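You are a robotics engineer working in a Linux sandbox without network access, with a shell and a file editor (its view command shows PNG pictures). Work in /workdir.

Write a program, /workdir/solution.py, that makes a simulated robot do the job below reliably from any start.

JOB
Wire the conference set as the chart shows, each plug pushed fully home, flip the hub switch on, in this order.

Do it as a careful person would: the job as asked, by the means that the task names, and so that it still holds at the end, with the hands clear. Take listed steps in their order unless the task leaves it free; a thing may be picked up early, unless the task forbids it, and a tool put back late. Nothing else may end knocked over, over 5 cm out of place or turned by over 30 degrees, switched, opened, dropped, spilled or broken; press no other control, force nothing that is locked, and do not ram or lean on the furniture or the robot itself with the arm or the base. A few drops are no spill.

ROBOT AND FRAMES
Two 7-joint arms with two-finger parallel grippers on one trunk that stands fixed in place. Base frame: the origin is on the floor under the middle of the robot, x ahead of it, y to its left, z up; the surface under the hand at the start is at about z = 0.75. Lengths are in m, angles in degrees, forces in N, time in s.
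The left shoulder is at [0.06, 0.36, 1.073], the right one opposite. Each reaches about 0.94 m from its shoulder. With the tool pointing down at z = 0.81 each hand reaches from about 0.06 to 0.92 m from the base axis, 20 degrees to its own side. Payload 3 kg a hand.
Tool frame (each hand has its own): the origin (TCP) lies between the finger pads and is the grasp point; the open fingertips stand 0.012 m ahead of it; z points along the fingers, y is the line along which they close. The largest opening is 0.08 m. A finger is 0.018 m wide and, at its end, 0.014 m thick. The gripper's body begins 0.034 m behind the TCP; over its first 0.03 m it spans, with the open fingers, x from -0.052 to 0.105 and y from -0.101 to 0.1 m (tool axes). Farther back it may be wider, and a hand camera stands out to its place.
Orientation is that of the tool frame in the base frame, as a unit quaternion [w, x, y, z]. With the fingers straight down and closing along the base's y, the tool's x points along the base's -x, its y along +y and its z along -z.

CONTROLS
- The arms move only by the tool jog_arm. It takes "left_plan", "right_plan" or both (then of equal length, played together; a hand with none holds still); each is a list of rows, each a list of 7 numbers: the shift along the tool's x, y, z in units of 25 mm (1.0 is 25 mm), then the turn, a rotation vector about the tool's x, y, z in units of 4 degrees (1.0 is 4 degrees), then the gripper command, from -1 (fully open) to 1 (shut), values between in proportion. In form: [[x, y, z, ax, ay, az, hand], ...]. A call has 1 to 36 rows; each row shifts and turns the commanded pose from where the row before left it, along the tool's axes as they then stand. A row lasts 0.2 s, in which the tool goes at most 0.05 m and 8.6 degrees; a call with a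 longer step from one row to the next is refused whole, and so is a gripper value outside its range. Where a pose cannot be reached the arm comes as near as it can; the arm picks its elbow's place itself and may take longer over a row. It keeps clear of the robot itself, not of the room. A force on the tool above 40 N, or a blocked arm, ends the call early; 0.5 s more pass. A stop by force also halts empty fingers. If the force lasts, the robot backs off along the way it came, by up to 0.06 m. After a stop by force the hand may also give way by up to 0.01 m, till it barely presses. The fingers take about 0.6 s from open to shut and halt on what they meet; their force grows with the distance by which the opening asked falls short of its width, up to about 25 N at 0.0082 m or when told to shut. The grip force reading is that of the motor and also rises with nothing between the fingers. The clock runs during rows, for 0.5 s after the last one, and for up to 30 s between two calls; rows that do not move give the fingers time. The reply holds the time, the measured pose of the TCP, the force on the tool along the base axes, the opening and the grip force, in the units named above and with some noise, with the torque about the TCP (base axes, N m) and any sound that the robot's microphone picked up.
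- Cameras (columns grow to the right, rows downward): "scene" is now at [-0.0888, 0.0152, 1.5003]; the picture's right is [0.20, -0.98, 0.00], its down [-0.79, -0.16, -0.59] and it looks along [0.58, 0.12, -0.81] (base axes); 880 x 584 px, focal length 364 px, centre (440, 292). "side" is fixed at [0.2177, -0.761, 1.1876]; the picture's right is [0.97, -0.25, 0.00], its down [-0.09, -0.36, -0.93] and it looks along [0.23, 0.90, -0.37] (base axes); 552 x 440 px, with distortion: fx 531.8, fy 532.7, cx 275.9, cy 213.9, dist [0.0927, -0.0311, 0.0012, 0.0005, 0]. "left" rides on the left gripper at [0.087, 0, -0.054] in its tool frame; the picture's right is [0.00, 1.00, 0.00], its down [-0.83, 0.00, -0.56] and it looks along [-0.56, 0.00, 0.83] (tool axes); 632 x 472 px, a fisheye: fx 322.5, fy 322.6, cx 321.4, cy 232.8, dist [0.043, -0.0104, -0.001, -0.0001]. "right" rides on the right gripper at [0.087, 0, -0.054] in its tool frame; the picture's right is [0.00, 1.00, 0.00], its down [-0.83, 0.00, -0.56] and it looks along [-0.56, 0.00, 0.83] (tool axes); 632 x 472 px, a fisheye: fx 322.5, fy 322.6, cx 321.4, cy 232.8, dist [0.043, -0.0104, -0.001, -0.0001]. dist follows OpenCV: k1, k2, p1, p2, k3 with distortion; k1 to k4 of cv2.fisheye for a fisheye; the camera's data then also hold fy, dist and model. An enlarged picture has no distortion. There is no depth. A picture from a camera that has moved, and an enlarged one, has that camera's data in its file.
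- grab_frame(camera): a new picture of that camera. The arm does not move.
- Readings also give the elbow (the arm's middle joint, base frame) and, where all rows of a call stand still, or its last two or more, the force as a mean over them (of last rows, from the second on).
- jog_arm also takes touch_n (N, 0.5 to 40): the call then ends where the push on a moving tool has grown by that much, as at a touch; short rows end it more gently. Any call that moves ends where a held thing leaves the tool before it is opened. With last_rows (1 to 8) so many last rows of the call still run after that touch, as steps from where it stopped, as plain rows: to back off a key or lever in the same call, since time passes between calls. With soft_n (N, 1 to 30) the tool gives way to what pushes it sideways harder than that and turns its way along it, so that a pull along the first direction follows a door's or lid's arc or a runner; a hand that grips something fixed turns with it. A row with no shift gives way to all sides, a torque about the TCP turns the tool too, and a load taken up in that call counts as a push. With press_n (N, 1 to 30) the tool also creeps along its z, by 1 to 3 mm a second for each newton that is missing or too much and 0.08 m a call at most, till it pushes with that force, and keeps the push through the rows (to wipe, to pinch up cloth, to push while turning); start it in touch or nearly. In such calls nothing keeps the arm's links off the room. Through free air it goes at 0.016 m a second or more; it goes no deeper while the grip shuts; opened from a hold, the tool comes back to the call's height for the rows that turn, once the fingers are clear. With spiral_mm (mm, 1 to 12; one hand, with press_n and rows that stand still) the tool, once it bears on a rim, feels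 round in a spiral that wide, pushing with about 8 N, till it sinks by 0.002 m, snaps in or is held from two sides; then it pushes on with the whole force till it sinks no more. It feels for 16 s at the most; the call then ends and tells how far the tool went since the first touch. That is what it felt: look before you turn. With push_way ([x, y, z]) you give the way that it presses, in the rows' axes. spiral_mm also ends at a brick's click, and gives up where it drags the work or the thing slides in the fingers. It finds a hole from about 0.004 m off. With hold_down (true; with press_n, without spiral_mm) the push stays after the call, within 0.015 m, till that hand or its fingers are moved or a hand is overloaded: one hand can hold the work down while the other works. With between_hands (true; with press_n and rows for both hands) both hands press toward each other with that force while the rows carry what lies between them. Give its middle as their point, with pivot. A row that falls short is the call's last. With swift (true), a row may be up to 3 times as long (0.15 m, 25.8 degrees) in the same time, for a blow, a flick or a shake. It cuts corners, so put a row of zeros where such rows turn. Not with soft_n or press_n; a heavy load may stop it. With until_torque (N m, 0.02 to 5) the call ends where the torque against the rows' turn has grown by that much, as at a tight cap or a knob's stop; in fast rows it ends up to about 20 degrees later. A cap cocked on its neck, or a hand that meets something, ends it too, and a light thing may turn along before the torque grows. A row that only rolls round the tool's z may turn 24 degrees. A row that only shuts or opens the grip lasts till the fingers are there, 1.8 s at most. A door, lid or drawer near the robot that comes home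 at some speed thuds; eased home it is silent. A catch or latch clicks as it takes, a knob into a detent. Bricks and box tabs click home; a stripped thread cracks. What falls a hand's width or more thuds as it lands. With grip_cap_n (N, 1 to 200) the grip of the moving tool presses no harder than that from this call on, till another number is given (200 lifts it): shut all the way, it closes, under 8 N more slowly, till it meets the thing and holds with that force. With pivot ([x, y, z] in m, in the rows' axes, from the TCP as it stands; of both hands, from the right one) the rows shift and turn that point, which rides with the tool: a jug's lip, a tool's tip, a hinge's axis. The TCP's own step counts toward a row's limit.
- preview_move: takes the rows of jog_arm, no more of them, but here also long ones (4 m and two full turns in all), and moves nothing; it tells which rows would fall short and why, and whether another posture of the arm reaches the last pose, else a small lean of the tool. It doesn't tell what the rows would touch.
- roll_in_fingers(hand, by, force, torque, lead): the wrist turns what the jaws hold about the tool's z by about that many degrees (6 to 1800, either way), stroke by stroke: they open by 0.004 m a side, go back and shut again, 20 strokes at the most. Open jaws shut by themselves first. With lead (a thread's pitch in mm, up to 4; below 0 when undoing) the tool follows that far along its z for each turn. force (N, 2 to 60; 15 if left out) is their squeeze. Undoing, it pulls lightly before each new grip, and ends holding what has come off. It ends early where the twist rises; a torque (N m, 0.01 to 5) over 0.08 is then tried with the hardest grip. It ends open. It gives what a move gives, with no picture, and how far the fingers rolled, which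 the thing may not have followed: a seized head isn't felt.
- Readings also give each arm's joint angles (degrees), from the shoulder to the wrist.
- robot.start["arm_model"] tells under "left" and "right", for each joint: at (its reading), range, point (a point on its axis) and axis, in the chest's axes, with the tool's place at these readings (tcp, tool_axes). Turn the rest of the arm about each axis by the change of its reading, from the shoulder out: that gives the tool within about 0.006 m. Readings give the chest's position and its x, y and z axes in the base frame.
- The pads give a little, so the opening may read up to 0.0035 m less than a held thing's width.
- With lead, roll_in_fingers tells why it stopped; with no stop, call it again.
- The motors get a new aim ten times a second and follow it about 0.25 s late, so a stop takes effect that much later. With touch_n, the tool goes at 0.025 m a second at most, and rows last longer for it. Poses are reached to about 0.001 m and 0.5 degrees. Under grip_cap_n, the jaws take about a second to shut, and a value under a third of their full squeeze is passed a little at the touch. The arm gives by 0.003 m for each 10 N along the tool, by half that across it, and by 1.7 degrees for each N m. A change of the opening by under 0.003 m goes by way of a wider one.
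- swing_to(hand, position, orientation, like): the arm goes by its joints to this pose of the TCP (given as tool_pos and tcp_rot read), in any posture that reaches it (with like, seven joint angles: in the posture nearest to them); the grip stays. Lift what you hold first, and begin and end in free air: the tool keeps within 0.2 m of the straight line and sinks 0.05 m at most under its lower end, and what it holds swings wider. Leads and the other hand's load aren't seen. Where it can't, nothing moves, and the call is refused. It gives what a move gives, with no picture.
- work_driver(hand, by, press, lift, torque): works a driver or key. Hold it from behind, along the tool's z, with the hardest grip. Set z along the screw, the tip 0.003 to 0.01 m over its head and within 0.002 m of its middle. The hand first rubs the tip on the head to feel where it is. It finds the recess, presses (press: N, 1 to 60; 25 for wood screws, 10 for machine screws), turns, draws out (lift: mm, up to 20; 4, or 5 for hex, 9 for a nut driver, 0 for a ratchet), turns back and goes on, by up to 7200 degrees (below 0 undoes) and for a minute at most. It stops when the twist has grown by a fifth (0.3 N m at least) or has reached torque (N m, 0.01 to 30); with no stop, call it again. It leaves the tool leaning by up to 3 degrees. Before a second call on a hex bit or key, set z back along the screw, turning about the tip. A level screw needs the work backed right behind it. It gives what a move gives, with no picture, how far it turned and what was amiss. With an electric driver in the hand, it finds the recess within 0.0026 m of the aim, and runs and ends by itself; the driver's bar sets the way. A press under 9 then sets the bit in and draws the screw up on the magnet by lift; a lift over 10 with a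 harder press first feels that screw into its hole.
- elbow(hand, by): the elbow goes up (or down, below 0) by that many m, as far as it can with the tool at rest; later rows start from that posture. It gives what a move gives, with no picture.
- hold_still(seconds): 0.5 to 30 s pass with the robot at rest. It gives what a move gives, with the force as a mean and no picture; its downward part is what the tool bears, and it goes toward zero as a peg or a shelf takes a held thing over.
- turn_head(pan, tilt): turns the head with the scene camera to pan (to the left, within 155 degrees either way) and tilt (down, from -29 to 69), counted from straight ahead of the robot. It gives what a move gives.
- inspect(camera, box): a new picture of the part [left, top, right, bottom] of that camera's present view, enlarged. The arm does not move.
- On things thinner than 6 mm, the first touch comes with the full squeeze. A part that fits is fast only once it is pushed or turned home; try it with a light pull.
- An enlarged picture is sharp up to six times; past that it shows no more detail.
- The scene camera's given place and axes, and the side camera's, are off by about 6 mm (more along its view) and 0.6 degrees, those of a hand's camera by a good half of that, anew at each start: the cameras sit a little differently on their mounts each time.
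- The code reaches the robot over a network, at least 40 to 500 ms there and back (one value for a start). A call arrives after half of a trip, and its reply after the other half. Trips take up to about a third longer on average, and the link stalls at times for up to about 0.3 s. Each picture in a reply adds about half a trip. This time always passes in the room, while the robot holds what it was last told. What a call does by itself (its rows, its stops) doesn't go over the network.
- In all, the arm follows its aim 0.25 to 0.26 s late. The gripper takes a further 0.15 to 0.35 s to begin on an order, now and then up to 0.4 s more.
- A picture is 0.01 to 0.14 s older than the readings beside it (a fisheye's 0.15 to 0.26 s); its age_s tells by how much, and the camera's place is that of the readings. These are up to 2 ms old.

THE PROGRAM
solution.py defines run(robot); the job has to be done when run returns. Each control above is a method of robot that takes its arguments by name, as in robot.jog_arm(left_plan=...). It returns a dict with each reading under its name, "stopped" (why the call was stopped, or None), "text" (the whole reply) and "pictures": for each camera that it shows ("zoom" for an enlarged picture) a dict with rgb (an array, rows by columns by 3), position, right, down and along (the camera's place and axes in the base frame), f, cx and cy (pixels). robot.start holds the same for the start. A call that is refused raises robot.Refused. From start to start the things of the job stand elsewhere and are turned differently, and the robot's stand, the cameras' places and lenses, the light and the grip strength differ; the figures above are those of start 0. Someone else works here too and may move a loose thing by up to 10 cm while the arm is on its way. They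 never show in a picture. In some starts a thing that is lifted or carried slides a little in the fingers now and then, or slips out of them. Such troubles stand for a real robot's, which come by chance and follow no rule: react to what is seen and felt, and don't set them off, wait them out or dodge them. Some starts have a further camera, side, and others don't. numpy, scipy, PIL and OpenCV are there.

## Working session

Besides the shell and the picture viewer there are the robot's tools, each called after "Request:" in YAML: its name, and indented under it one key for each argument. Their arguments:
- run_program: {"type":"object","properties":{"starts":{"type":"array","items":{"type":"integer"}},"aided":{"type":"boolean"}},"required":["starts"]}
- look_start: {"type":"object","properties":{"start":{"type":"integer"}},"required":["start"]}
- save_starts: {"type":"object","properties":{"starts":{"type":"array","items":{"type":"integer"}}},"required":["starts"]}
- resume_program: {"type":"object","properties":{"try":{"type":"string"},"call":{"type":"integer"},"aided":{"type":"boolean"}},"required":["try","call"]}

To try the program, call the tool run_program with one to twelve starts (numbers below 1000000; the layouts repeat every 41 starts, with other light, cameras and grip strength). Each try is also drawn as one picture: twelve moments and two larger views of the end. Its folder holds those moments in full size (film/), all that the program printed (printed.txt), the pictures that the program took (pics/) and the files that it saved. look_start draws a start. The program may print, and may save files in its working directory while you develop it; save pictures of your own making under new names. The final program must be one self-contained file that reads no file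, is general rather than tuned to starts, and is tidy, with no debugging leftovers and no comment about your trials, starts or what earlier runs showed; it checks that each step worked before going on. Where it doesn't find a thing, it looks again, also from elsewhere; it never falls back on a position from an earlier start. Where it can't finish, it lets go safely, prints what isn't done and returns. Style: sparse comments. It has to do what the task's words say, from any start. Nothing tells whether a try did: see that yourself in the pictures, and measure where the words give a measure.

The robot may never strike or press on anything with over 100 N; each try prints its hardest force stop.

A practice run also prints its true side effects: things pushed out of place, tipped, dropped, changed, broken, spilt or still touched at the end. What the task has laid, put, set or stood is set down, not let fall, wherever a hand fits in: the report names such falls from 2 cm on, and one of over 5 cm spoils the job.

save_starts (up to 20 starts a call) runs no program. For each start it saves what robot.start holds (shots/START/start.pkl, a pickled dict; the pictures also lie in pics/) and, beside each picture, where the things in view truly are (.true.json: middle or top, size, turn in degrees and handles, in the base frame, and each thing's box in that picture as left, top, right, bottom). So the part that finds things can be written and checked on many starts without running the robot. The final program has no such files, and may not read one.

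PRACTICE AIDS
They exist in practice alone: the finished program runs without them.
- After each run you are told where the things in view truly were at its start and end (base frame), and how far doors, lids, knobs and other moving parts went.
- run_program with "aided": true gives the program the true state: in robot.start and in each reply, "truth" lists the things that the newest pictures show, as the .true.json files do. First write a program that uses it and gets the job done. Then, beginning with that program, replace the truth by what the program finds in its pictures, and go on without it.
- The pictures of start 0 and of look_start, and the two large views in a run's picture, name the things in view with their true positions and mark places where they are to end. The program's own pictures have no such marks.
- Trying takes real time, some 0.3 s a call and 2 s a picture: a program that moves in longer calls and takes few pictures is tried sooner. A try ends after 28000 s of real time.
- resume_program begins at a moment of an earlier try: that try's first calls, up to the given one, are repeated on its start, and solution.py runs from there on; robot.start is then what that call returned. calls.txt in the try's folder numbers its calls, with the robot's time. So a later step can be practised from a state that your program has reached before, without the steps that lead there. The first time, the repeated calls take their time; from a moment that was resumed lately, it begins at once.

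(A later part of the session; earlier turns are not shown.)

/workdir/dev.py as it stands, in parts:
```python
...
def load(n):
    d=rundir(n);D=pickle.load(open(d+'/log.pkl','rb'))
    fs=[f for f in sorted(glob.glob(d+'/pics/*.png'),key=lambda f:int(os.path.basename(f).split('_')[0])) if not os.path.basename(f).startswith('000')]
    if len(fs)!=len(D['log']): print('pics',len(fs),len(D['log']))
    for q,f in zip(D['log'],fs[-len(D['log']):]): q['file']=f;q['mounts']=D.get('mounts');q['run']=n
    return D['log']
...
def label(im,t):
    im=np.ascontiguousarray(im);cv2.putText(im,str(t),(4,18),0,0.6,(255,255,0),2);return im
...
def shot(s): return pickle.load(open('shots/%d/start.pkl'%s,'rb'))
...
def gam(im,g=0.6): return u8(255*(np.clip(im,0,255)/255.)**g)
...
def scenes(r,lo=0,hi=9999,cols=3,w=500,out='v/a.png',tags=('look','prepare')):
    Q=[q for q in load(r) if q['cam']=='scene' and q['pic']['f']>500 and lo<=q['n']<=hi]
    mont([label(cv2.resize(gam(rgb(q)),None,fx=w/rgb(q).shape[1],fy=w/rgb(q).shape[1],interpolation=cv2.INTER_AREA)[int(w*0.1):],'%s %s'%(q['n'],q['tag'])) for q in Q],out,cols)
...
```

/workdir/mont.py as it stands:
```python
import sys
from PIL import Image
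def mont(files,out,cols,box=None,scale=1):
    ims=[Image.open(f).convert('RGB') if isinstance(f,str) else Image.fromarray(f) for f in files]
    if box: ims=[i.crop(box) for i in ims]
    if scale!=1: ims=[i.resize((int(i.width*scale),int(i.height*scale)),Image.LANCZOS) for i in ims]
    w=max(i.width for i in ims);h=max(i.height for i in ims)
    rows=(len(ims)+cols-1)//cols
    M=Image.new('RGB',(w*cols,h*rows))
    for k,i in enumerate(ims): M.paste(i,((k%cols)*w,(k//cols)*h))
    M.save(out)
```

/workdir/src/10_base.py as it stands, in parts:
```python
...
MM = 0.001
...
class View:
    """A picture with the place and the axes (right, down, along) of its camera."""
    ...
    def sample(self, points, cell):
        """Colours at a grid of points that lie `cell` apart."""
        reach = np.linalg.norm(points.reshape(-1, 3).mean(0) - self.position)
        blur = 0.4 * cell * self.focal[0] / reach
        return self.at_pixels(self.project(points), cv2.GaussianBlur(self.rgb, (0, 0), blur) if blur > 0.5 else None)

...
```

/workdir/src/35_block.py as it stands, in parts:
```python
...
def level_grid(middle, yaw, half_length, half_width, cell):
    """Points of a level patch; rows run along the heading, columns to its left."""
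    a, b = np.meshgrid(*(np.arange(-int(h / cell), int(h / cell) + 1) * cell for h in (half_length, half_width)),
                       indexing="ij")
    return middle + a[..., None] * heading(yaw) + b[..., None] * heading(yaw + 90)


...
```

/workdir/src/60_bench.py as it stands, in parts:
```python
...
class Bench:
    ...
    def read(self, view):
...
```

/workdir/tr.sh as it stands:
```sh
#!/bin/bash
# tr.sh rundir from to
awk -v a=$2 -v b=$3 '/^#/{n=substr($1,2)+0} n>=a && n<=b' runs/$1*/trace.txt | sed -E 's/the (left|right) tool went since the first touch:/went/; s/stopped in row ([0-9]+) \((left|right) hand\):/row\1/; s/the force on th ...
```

```bash
cd /workdir; ./tr.sh 022 48 94 | cut -c1-170; python - <<'E'
exec(open('dev.py').read())
scenes(22,cols=3,w=600)
E
```

```text
#49 78.2 l fetch_block [ 547.8 363.5 1000.3] F [0.3, 0.6, -0.1] w 0.0191 
#50 80.2 l sight_block [729.7 362.1 930.8] F [0.8, 0.0, 0.2] w 0.0798 
 > find_block S([759.7 301.8] 32.0 0.88)
#52 84.7 l rake_block [764.7 293. 828.5] F [-0.1, 0.1, -0.6] w 0.0 
#53 88.7 l rake_block [763.4 236.4 808. ] F [-0.1, 1.0, 0.3] w 0.0 
#54 93.0 l rake_block [763.6 321.4 809.8] F [-0.1, -4.0, 0.6] w 0.0 
#55 94.3 l rake_block [764.3 320.1 879.7] F [0.2, -0.8, 0.4] w 0.0 
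#56 97.8 l sight_block [731.3 364. 931.2] F [0.7, -0.3, 0.6] w 0.0803 
 > find_block S([761. 372.] 21.0 0.76)
#58 100.6 l fetch_block [762.4 373. 829.5] F [0.2, 0.2, 0.1] w 0.0803 
#59 101.6 l fetch_block [760.7 372. 829.5] F [0.2, 0.7, 0.4] w 0.0803 
#60 103.9 l fetch_block [760.1 372. 800.7] F [-0.2, 0.2, 0.3] w 0.0803 
#61 105.7 l fetch_block [760. 372.3 800.5] F [1.6, 0.7, 0.7] w 0.0751 
#62 108.0 l carry_block [760.1 371.2 900. ] F [-0.6, -0.8, 1.0] w 0.0 row8 the held thing left the tool
#63 111.9 l carry_block [760.5 370.9 868.8] F [-0.2, -0.1, 0.3] w 0.0 
#64 113.6 l carry_block [760.6 371. 868.9] F [-0.7, 0.6, -0.1] w 0.08 
#65 115.3 l carry_block [725.1 371.8 863.9] F [-0.5, 0.4, 0.3] w 0.08 
#66 117.2 l carry_block [725.3 371.8 864.1] F [-0.4, 0.0, 0.2] w 0.0 
#67 124.0 l carry_block [578.3 371. 861.5] F [0.1, 0.0, -0.7] w 0.0 
#68 125.5 l carry_block [578.4 372.3 862.5] F [-0.8, 2.3, 2.8] w 0.0792 
#69 126.9 l carry_block [547.2 371.9 890.6] F [-0.4, -0.3, -0.6] w 0.0803 
 > fetch_block None
#70 128.0 l rise [547.4 371.7 978.4] F [0.4, 0.8, -1.1] w 0.0803 
#71 130.2 l rest [ 450.2 363.8 1220.1] F [-0.8, -0.5, -0.7] w 0.0803 [ -1 -31 0 127 0 83 -1] e357 
 > bench 72 plugged 2 empty 7 [2, 1, 0, 2, 2]
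 > find_block S([763.5 370.7] 16.5 0.86)
#74 134.8 l fetch_block [550.3 362.4 998.8] F [0.4, -0.2, -0.2] w 0.0803 
#75 136.7 l sight_block [735. 363.5 930.4] F [0.2, 0.1, -0.1] w 0.0803 
 > find_block S([761.8 367.6] 15.5 0.78)
#77 139.4 l fetch_block [761.2 366.3 827.8] F [0.1, 0.9, 0.1] w 0.0803 
#78 140.3 l fetch_block [762.4 367.8 828. ] F [0.1, -0.9, -0.1] w 0.0803 
#79 142.6 l fetch_block [762.1 368.6 800.7] F [0.1, 0.7, 0.5] w 0.0803 
#80 144.4 l fetch_block [762.1 368.3 800.7] F [0.4, -0.4, -0.5] w 0.0749 
#81 152.3 l carry_block [551.6 403.2 862.6] F [-0.7, 0.4, -6.3] w 0.0749 
#82 153.6 l carry_block [550.9 402.5 817.6] F [-0.5, -0.2, -8.0] w 0.0749 
#83 156.4 l carry_block [550. 404.1 800.7] F [-0.5, -0.6, -6.1] w 0.0749 touch
#84 157.5 l carry_block [551.2 404.1 801.1] F [-0.4, 0.2, -0.2] w 0.0802 
#85 159.0 l carry_block [516.1 403.8 795.7] F [-0.3, 0.9, 0.3] w 0.0802 
#86 160.3 l carry_block [516. 403.7 795.2] F [-0.1, -1.0, 0.8] w 0.0751 
#87 163.2 l carry_block [561.1 403. 794.9] F [-1.5, 0.6, 0.2] w 0.0751 row12 LIMIT 40 N 
#88 164.3 l carry_block [561.3 403. 795.1] F [0.3, -0.4, -0.1] w 0.0801 
#89 165.7 l carry_block [531.8 403.2 823.5] F [0.1, 0.5, -0.7] w 0.0801 
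 > fetch_block None
#90 167.2 l rise [531.6 402.5 978.9] F [-0.4, -0.2, 0.2] w 0.0801 
#91 169.3 l rest [ 449.9 364.1 1219.9] F [-0.2, 0.1, -0.2] w 0.0801 [ 0 -31 0 127 0 84 0] e360 
 > bench 92 plugged 2 empty 8 [2, 1, 0, 2, 2]
 > best_grip black hub Grip(l [470. 183.] yaw 8 p0 roll 0 style (False, 0, 0) hold [-18. 0. 6.3])
#93 173.2 l hover [470.3 182.3 980. ] F [-0.3, -0.2, -0.6] w 0.0801 [ 23 -10 1 144 0 45 31] e346 [ 23 -10 0 144 0 45 31]
#94 174.7 l hover [470.1 184.2 842. ] F [0.6, 0.0, 0.2] w 0.0191 [ 22 10 1 148 0 23 32] e305 
 > fit_plug black S([472.6 182.9] 0.0 0.67)
 > best_grip black hub Grip(l [469. 183.] yaw -0 p0 roll 0 style (False, 0, 0) hold [-18. 0. 6.3])
```

View /workdir/v/a.png

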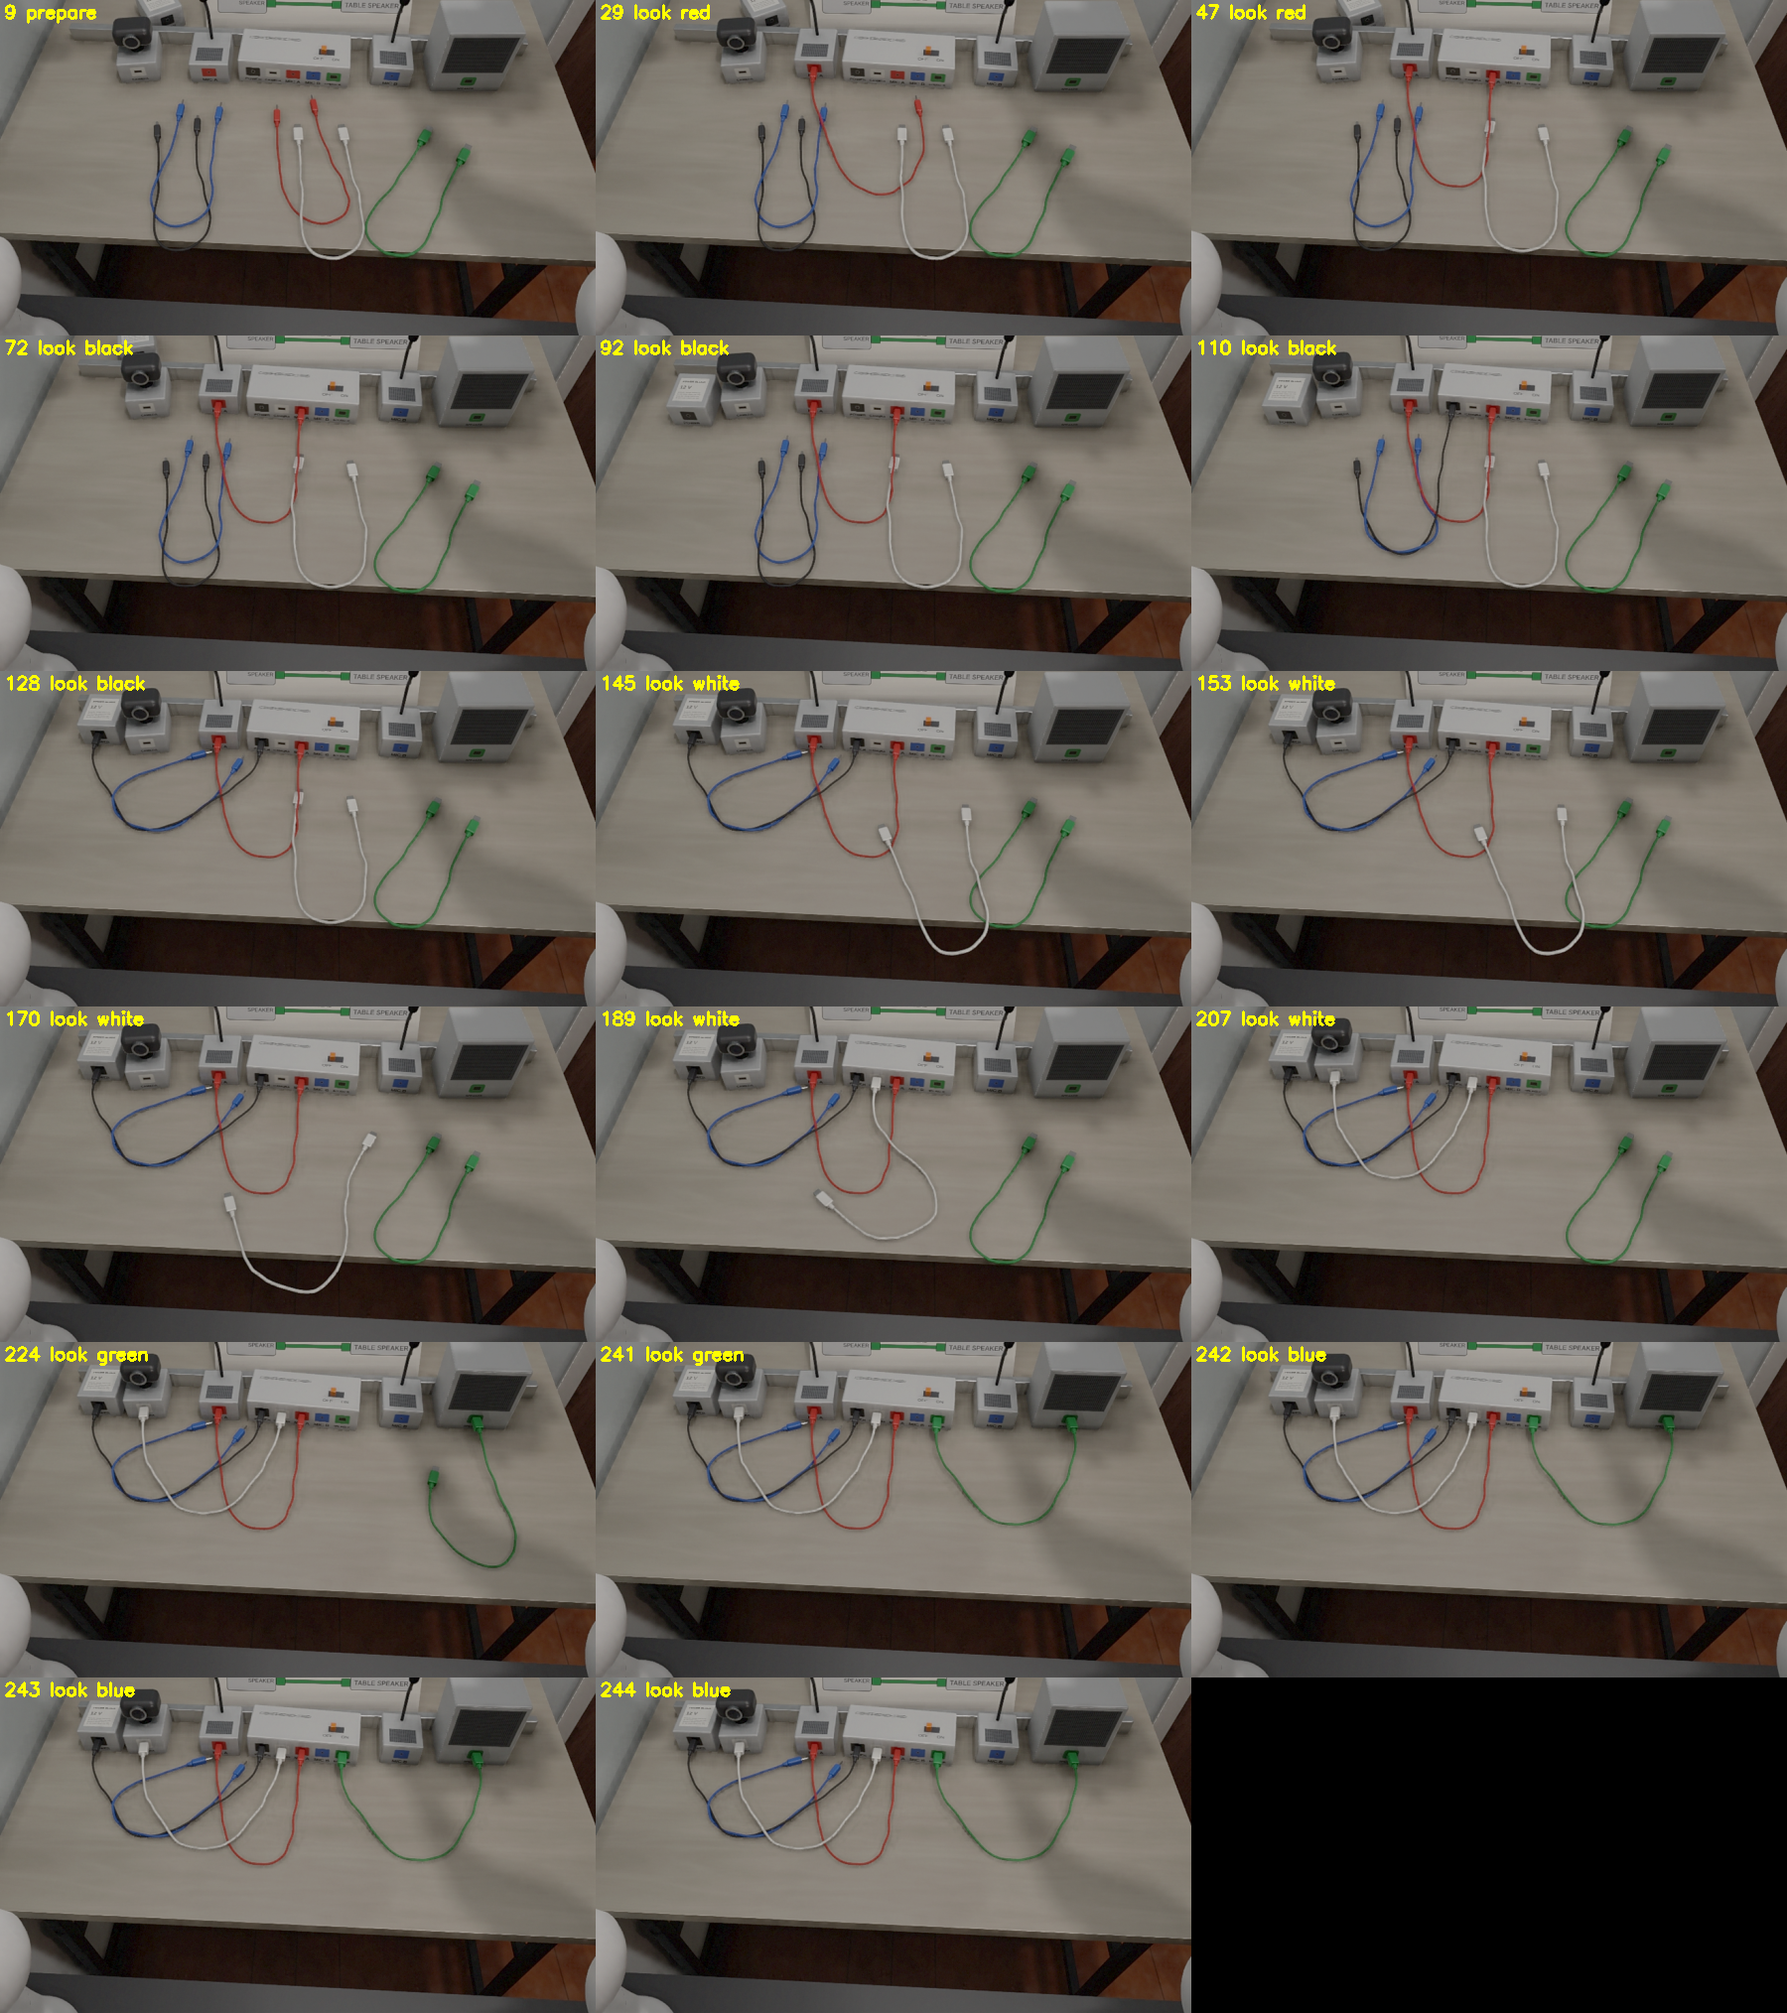

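```bash
cd /workdir; ls shots | head -30 | tr '\n' ' '; ls shots/0 shots/0/pics; python - <<'E'
import json,glob
for s in range(20):
    T=json.load(open(glob.glob('shots/%d/pics/*scene*.true.json'%s)[0]))
    T=T if isinstance(T,list) else T.get('things',T)
    if s==0: print([t for t in T if 'lead' in t['name']][0])
    o=[]
    for c in ('black','blue','red','white','green'):
        P=sorted([t for t in T if t['name']==c+' plug'],key=lambda t:-t['centre'][1]);L=[t for t in T if t['name']==c+' lead']
        o.append((-sum(p['centre'][1] for p in P)/max(len(P),1),'%s %s h%s'%(c[:3],' '.join('%d,%d'%(p['centre'][0]*100,round(p['centre'][1]*100)) for p in P),L and round(L[0]['size'][2]*1000))))
    sw=[t for t in T if 'switch' in t['name']]
    print(s,'hub',sw and round(sw[0]['centre'][1]*100+5.4),' | '.join(x for _,x in sorted(o)))
E
```

```text
0 1 10 11 12 13 14 15 16 17 18 19 2 3 4 5 6 7 8 9 shots/0:
pics
start.pkl

shots/0/pics:
000_left.json
000_left.png
000_left.true.json
000_right.json
000_right.png
000_right.true.json
000_scene.json
000_scene.png
000_scene.true.json
000_side.json
000_side.png
000_side.true.json
{'name': 'black lead', 'centre': [0.341, 0.447, 0.752], 'corners': [[0.256, 0.464, 0.752], [0.42, 0.356, 0.756], [0.457, 0.418, 0.756], [0.291, 0.52, 0.752]], 'top_z': 0.756, 'box': [267, 269, 350, 331]}Traceback (most recent call last):
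  File "<stdin>", line 9, in <module>
KeyError: 'size'
```

```bash
cd /workdir && ./tr.sh 022 128 178 | grep -v -E "set_fingers|rest|rise" | cut -c1-190; ./tr.sh 022 241 262 | cut -c1-170
```

```text
#129 240.9 l hover [255.6 -11.2 980. ] F [-0.1, 1.2, 0.5] w 0.0195 [ 61 -14 1 149 0 45 -57] e358 [ 62 -14 0 149 0 45 -57]
#130 242.4 l hover [255.8 -9.9 841.6] F [-0.4, 0.1, -0.5] w 0.0143 [ 60 6 2 153 -1 21 -57] e254 
 > fit_cable white S([256.2 -11.4] -125.3 0.89)
#135 249.5 l pull_out [256.6 -11. 762.3] F [-0.4, 0.3, 0.2] w 0.0028 
#136 257.4 l pull_out [310.8 -35. 926.1] F [0.2, 1.1, -0.4] w 0.0028 
#137 265.3 l pull_out [ 408.9 -67.2 1051.3] F [0.3, 0.2, -0.4] w 0.0029 
#138 269.3 l pull_out [ 479.9 -78.3 1084.7] F [0.3, 0.2, 0.0] w 0.0029 
#139 277.2 l pull_out [228.4 -76. 828.8] F [-0.1, 0.5, 0.3] w 0.0031 
#140 278.3 l pull_out [222.3 -75.8 809.5] F [-0.3, -0.3, 0.1] w 0.0031 
#141 280.0 l pull_out [222.2 -75.6 809.5] F [0.2, -1.1, -0.6] w 0.0701 
#142 281.2 l pull_out [221.2 -76.2 849.6] F [-0.1, -0.4, 0.0] w 0.0701 
 > pull_out white True
 > bench 145 plugged 4 empty 8 [0, 2, 0, 2, 2]
 > best_grip white device Grip(r [386. 21.] yaw 23 p25 roll 0 style (False, 25, 0) hold [-30. 0. 9.5])
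#146 291.1 l make_room [ 600. 364.2 1369.6] F [-0.4, 1.2, -0.5] w 0.0701 
#147 294.5 r hover [385.8 22.1 980.2] F [-0.5, 0.2, 0.0] w 0.0195 [ 90 -8 -42 146 -45 22 64] e-346 [ 91 -8 -43 147 -45 22 64]
#148 296.0 r hover [386.5 21.4 842.6] F [-0.1, -0.3, 0.7] w 0.0244 [ 90 22 -45 145 -46 -5 74] e-192 
 > fit_plug white S([400. 27.8] 21.5 0.68)
 > best_grip white device None
 > pick_up white device None
 > bench 153 plugged 4 empty 8 [0, 2, 0, 2, 2]
 > best_tow white Tow(r [(281, -23, 763, 18), (292, 12, 868, 18), (332, -32, 1080, 18), (500, -96, 1156, 60), (214, 70, 796, 60)])
#154 310.7 r hover [281.3 -22.3 980. ] F [0.5, -0.4, 0.1] w 0.0244 [ 59 -17 -2 152 -1 45 39] e-373 [ 60 -17 -4 152 -1 45 40]
#155 312.2 r hover [281.9 -23.3 840.1] F [0.2, 0.1, -0.5] w 0.0143 [ 58 5 -1 156 1 20 38] e-269 
 > fit_cable white S([281.4 -22.6] -161.9 0.88)
#160 319.5 r pull_out [281.5 -23.7 762.4] F [-0.4, 0.5, -0.2] w 0.0028 
#161 327.4 r pull_out [304.3 0.2 931.4] F [-0.5, 0.1, -0.3] w 0.0028 
#162 335.3 r pull_out [ 354.7 -37.1 1088.9] F [-0.2, -0.1, -0.5] w 0.0028 
#163 342.9 r pull_out [ 501.6 -92.8 1153.9] F [-0.1, 0.6, -0.3] w 0.0028 
#164 350.8 r pull_out [264.3 44.8 893.6] F [0.2, 0.1, -0.2] w 0.0028 
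#165 353.8 r pull_out [215.9 72.8 793.9] F [0.4, -0.5, -0.1] w 0.0028 
#166 355.5 r pull_out [216.1 72.8 794. ] F [-0.5, 0.7, 0.3] w 0.0699 
#167 356.8 r pull_out [215.7 71.8 834.1] F [0.6, -0.5, 0.0] w 0.0699 
 > pull_out white True
 > bench 170 plugged 4 empty 8 [0, 2, 0, 2, 2]
 > best_grip white hub Grip(l [ 466. -108.] yaw -27 p0 roll 0 style (False, 0, 0) hold [-18. 0. 7.3])
#171 365.6 r make_room [ 499.9 -485.8 1369.8] F [-0.3, -0.4, -1.0] w 0.0699 
#172 368.7 l hover [ 466.4 -107.5 980. ] F [-0.1, -0.6, -0.2] w 0.0701 [ 47 18 2 109 0 53 22] e230 [ 49 18 0 109 0 53 22]
#173 371.5 l hover [ 466.2 -108.2 841.5] F [0.6, 0.7, 1.0] w 0.0237 [ 49 31 0 112 0 38 22] e187 
 > fit_plug white S([ 468. -110.7] -27.5 0.69)
 > best_grip white hub Grip(l [ 464. -109.] yaw -28 p0 roll 0 style (False, 0, 0) hold [-18. 0. 7.3])
#177 377.6 l pick_up [ 464.9 -109.4 763.6] F [-0.3, 0.2, 1.0] w 0.0164 
#178 379.9 l pick_up [ 465.7 -109.4 824.3] F [0.2, 0.9, 0.5] w 0.0164 
 > pick_up white hub Grip(l [ 465. -109.] yaw -28 p0 roll 0 style (False, 0, 0) hold [-18. 0. 8.4])
#245 507.6 l make_room [ 599.8 364.3 1370.1] F [0.6, -0.7, -0.4] w 0.024 
#246 510.5 r hover [540. 138.4 980. ] F [0.0, 0.4, 0.2] w 0.0232 [ 73 27 -26 104 -17 39 89] e-171 [ 72 26 -25 104 -18 39 90]
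#247 512.0 r hover [538.4 138.4 845.3] F [0.3, 0.4, 0.3] w 0.0195 [ 71 40 -25 105 -17 26 95] e-122 
 > fit_plug blue S([552.9 131.9] -26.5 0.85)
 > best_grip blue device Grip(r [538. 138.] yaw -26 p25 roll 8 style (False, 25, 0) hold [-30. 0. 10.4])
#249 514.3 r set_fingers [537.5 136.8 783.1] F [0.0, 0.6, 0.0] w 0.0195 
#250 516.6 r set_fingers [537.5 137.6 768.3] F [0.1, -0.4, -0.3] w 0.0195 
#251 517.9 r pick_up [537.5 137.7 768.8] F [0.0, 0.5, 1.6] w 0.0109 
#252 520.2 r pick_up [490. 138.1 825.8] F [0.3, 0.4, 0.0] w 0.0109 
 > pick_up blue device Grip(r [538. 138.] yaw -26 p25 roll 8 style (False, 25, 0) hold [-30. 0. 11.8])
#253 523.9 r sight_socket [ 527.4 -125.2 883.5] F [1.6, 0.5, -0.1] w 0.0108 [ 62 14 -38 144 -40 4 65] e-257 
 > find_socket blue S([ 588. -171.5] -2.8 0.99)
#255 526.3 r push_in [ 538.9 -167.2 792.6] F [-1.0, 2.0, -0.3] w 0.0108 
#256 527.3 r push_in [ 539.9 -168.5 795. ] F [0.5, 2.6, 0.0] w 0.0108 
#257 528.3 r push_in [ 539.9 -169.1 793.9] F [-1.0, 2.3, 0.4] w 0.0108 
#258 531.0 r push_in [ 549.7 -171.1 793.3] F [0.3, 1.9, -0.3] w 0.0109 touch
#259 532.6 r push_in [ 551. -171.4 794.1] F [-1.7, 1.4, 0.3] w 0.0109 touch
#260 535.0 r pin_is_in [ 550. -170.3 799.7] F [0.6, 0.5, -0.6] w 0.0109 
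#261 536.3 r pin_is_in [ 551. -169.9 794.7] F [-3.4, 1.3, 1.6] w 0.0109 
 > pin_is_in False
#262 538.0 r push_in [ 529. -169. 794.2] F [-0.3, 0.9, -0.2] w 0.0109 
```

```bash
cd /workdir && python - <<'E'
exec(open('dev.py').read())
ims=[]
for s in range(20):
    S=shot(s);v=View(S['pictures']['scene'])
    T=json.load(open('shots/%d/pics/000_scene.true.json'%s));T=T if isinstance(T,list) else T['things']
    sw=[t for t in T if 'switch' in t['name']]
    g=level_grid(np.array([0.42,0.05,0.755]),0,0.22,0.52,2.2*MM)
    im=v.sample(g,2.2*MM);ims.append(label(gam(im*100/np.median(im))[::-1,::-1],s))
    o=[]
    for c in ('black','blue','red','white','green'):
        P=sorted([t for t in T if t['name']==c+' plug'],key=lambda t:-t['centre'][1]);L=[t for t in T if t['name']==c+' lead']
        o.append((-sum(p['centre'][1] for p in P)/max(len(P),1),'%s %s z%s'%(c[:3],' '.join('%d,%d'%(p['centre'][0]*100,round(p['centre'][1]*100)) for p in P),L and round(L[0]['centre'][2]*1000-750))))
    print(s,'hub',sw and round(sw[0]['centre'][1]*100+5.4),' | '.join(x for _,x in sorted(o)))
mont(ims,'v/a.png',4)
E
```

```text
0 hub 11 bla 47,41 43,34 z2 | blu 50,32 50,25 z2 | red 52,14 51,7 z3 | whi 44,12 45,3 z2 | gre 43,-16 46,-22 z2
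1 hub 6 bla 49,45 49,38 z2 | blu 41,24 46,18 z2 | red 50,2 53,-4 z2 | whi 45,-5 49,-11 z3 | gre 43,-21 40,-28 z3
2 hub 2 bla 47,40 48,33 z2 | blu 44,20 47,13 z3 | red 49,7 49,0 z3 | whi 49,-10 49,-17 z2 | gre 40,-27 44,-33 z2
3 hub 1 bla 48,31 45,25 z2 | blu 50,18 49,10 z2 | red 54,2 53,-5 z2 | whi 47,-16 50,-22 z2 | gre 48,-28 51,-35 z2
4 hub 2 bla 44,40 46,33 z2 | blu 51,22 52,15 z2 | red 47,3 48,-4 z2 | whi 50,-8 50,-16 z2 | gre 43,-27 43,-34 z2
5 hub 1 bla 41,36 44,30 z2 | blu 43,14 47,8 z4 | red 52,4 51,-4 z2 | whi 45,-8 45,-15 z2 | gre 48,-26 51,-32 z2
6 hub 11 bla 42,37 43,30 z2 | blu 52,25 49,18 z3 | red 49,9 48,4 z4 | whi 54,-5 51,-11 z2 | gre 52,-23 49,-29 z2
7 hub 2 bla 42,34 44,27 z2 | blu 44,17 47,11 z3 | red 51,1 50,-6 z4 | whi 52,-14 50,-21 z3 | gre 47,-30 44,-36 z2
8 hub 2 bla 48,37 44,30 z2 | blu 45,18 43,11 z2 | red 50,8 50,1 z2 | whi 47,-6 47,-13 z2 | gre 42,-24 44,-31 z2
9 hub 1 bla 46,38 44,31 z2 | blu 50,15 52,8 z2 | red 45,2 49,-4 z4 | whi 38,-1 41,-8 z2 | gre 50,-30 48,-37 z2
10 hub 2 bla 46,39 50,33 z4 | blu 50,17 48,10 z2 | red 51,4 52,-3 z3 | whi 43,0 42,-8 z2 | gre 51,-16 51,-23 z2
11 hub 1 bla 47,37 49,30 z3 | blu 53,24 49,18 z3 | red 49,8 51,1 z2 | whi 53,-9 53,-16 z2 | gre 43,-27 42,-34 z2
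12 hub 1 bla 45,25 47,18 z3 | blu 50,22 50,15 z4 | red 50,4 53,-3 z2 | whi 46,0 46,-8 z3 | gre 46,-22 43,-29 z2
13 hub 2 bla 51,33 51,25 z2 | blu 47,20 49,14 z2 | red 51,-2 52,-9 z3 | whi 43,-8 43,-15 z3 | gre 50,-27 49,-34 z2
14 hub 2 bla 47,25 46,18 z2 | blu 53,22 52,14 z3 | whi 39,1 41,-6 z0 | red 49,-2 47,-10 z3 | gre 48,-23 51,-30 z2
15 hub 2 bla 52,32 49,26 z2 | blu 48,14 45,7 z4 | red 50,2 50,-5 z3 | whi 43,-6 40,-13 z2 | gre 49,-31 47,-38 z2
16 hub 2 bla 43,36 47,29 z5 | blu 46,21 42,15 z3 | red 52,1 50,-5 z2 | whi 48,-14 45,-20 z2 | gre 46,-25 45,-32 z2
17 hub 2 bla 41,37 43,30 z2 | blu 50,21 48,14 z2 | red 48,5 47,-2 z2 | whi 49,-8 50,-15 z2 | gre 46,-23 45,-30 z3
18 hub 1 bla 41,32 42,25 z1 | blu 45,18 42,12 z2 | red 51,6 50,-1 z2 | whi 52,-9 53,-17 z2 | gre 51,-26 52,-33 z2
19 hub 1 bla 48,33 44,26 z2 | blu 52,25 48,19 z3 | red 46,0 49,-6 z4 | whi 49,-14 47,-21 z2 | gre 43,-26 46,-33 z2
```

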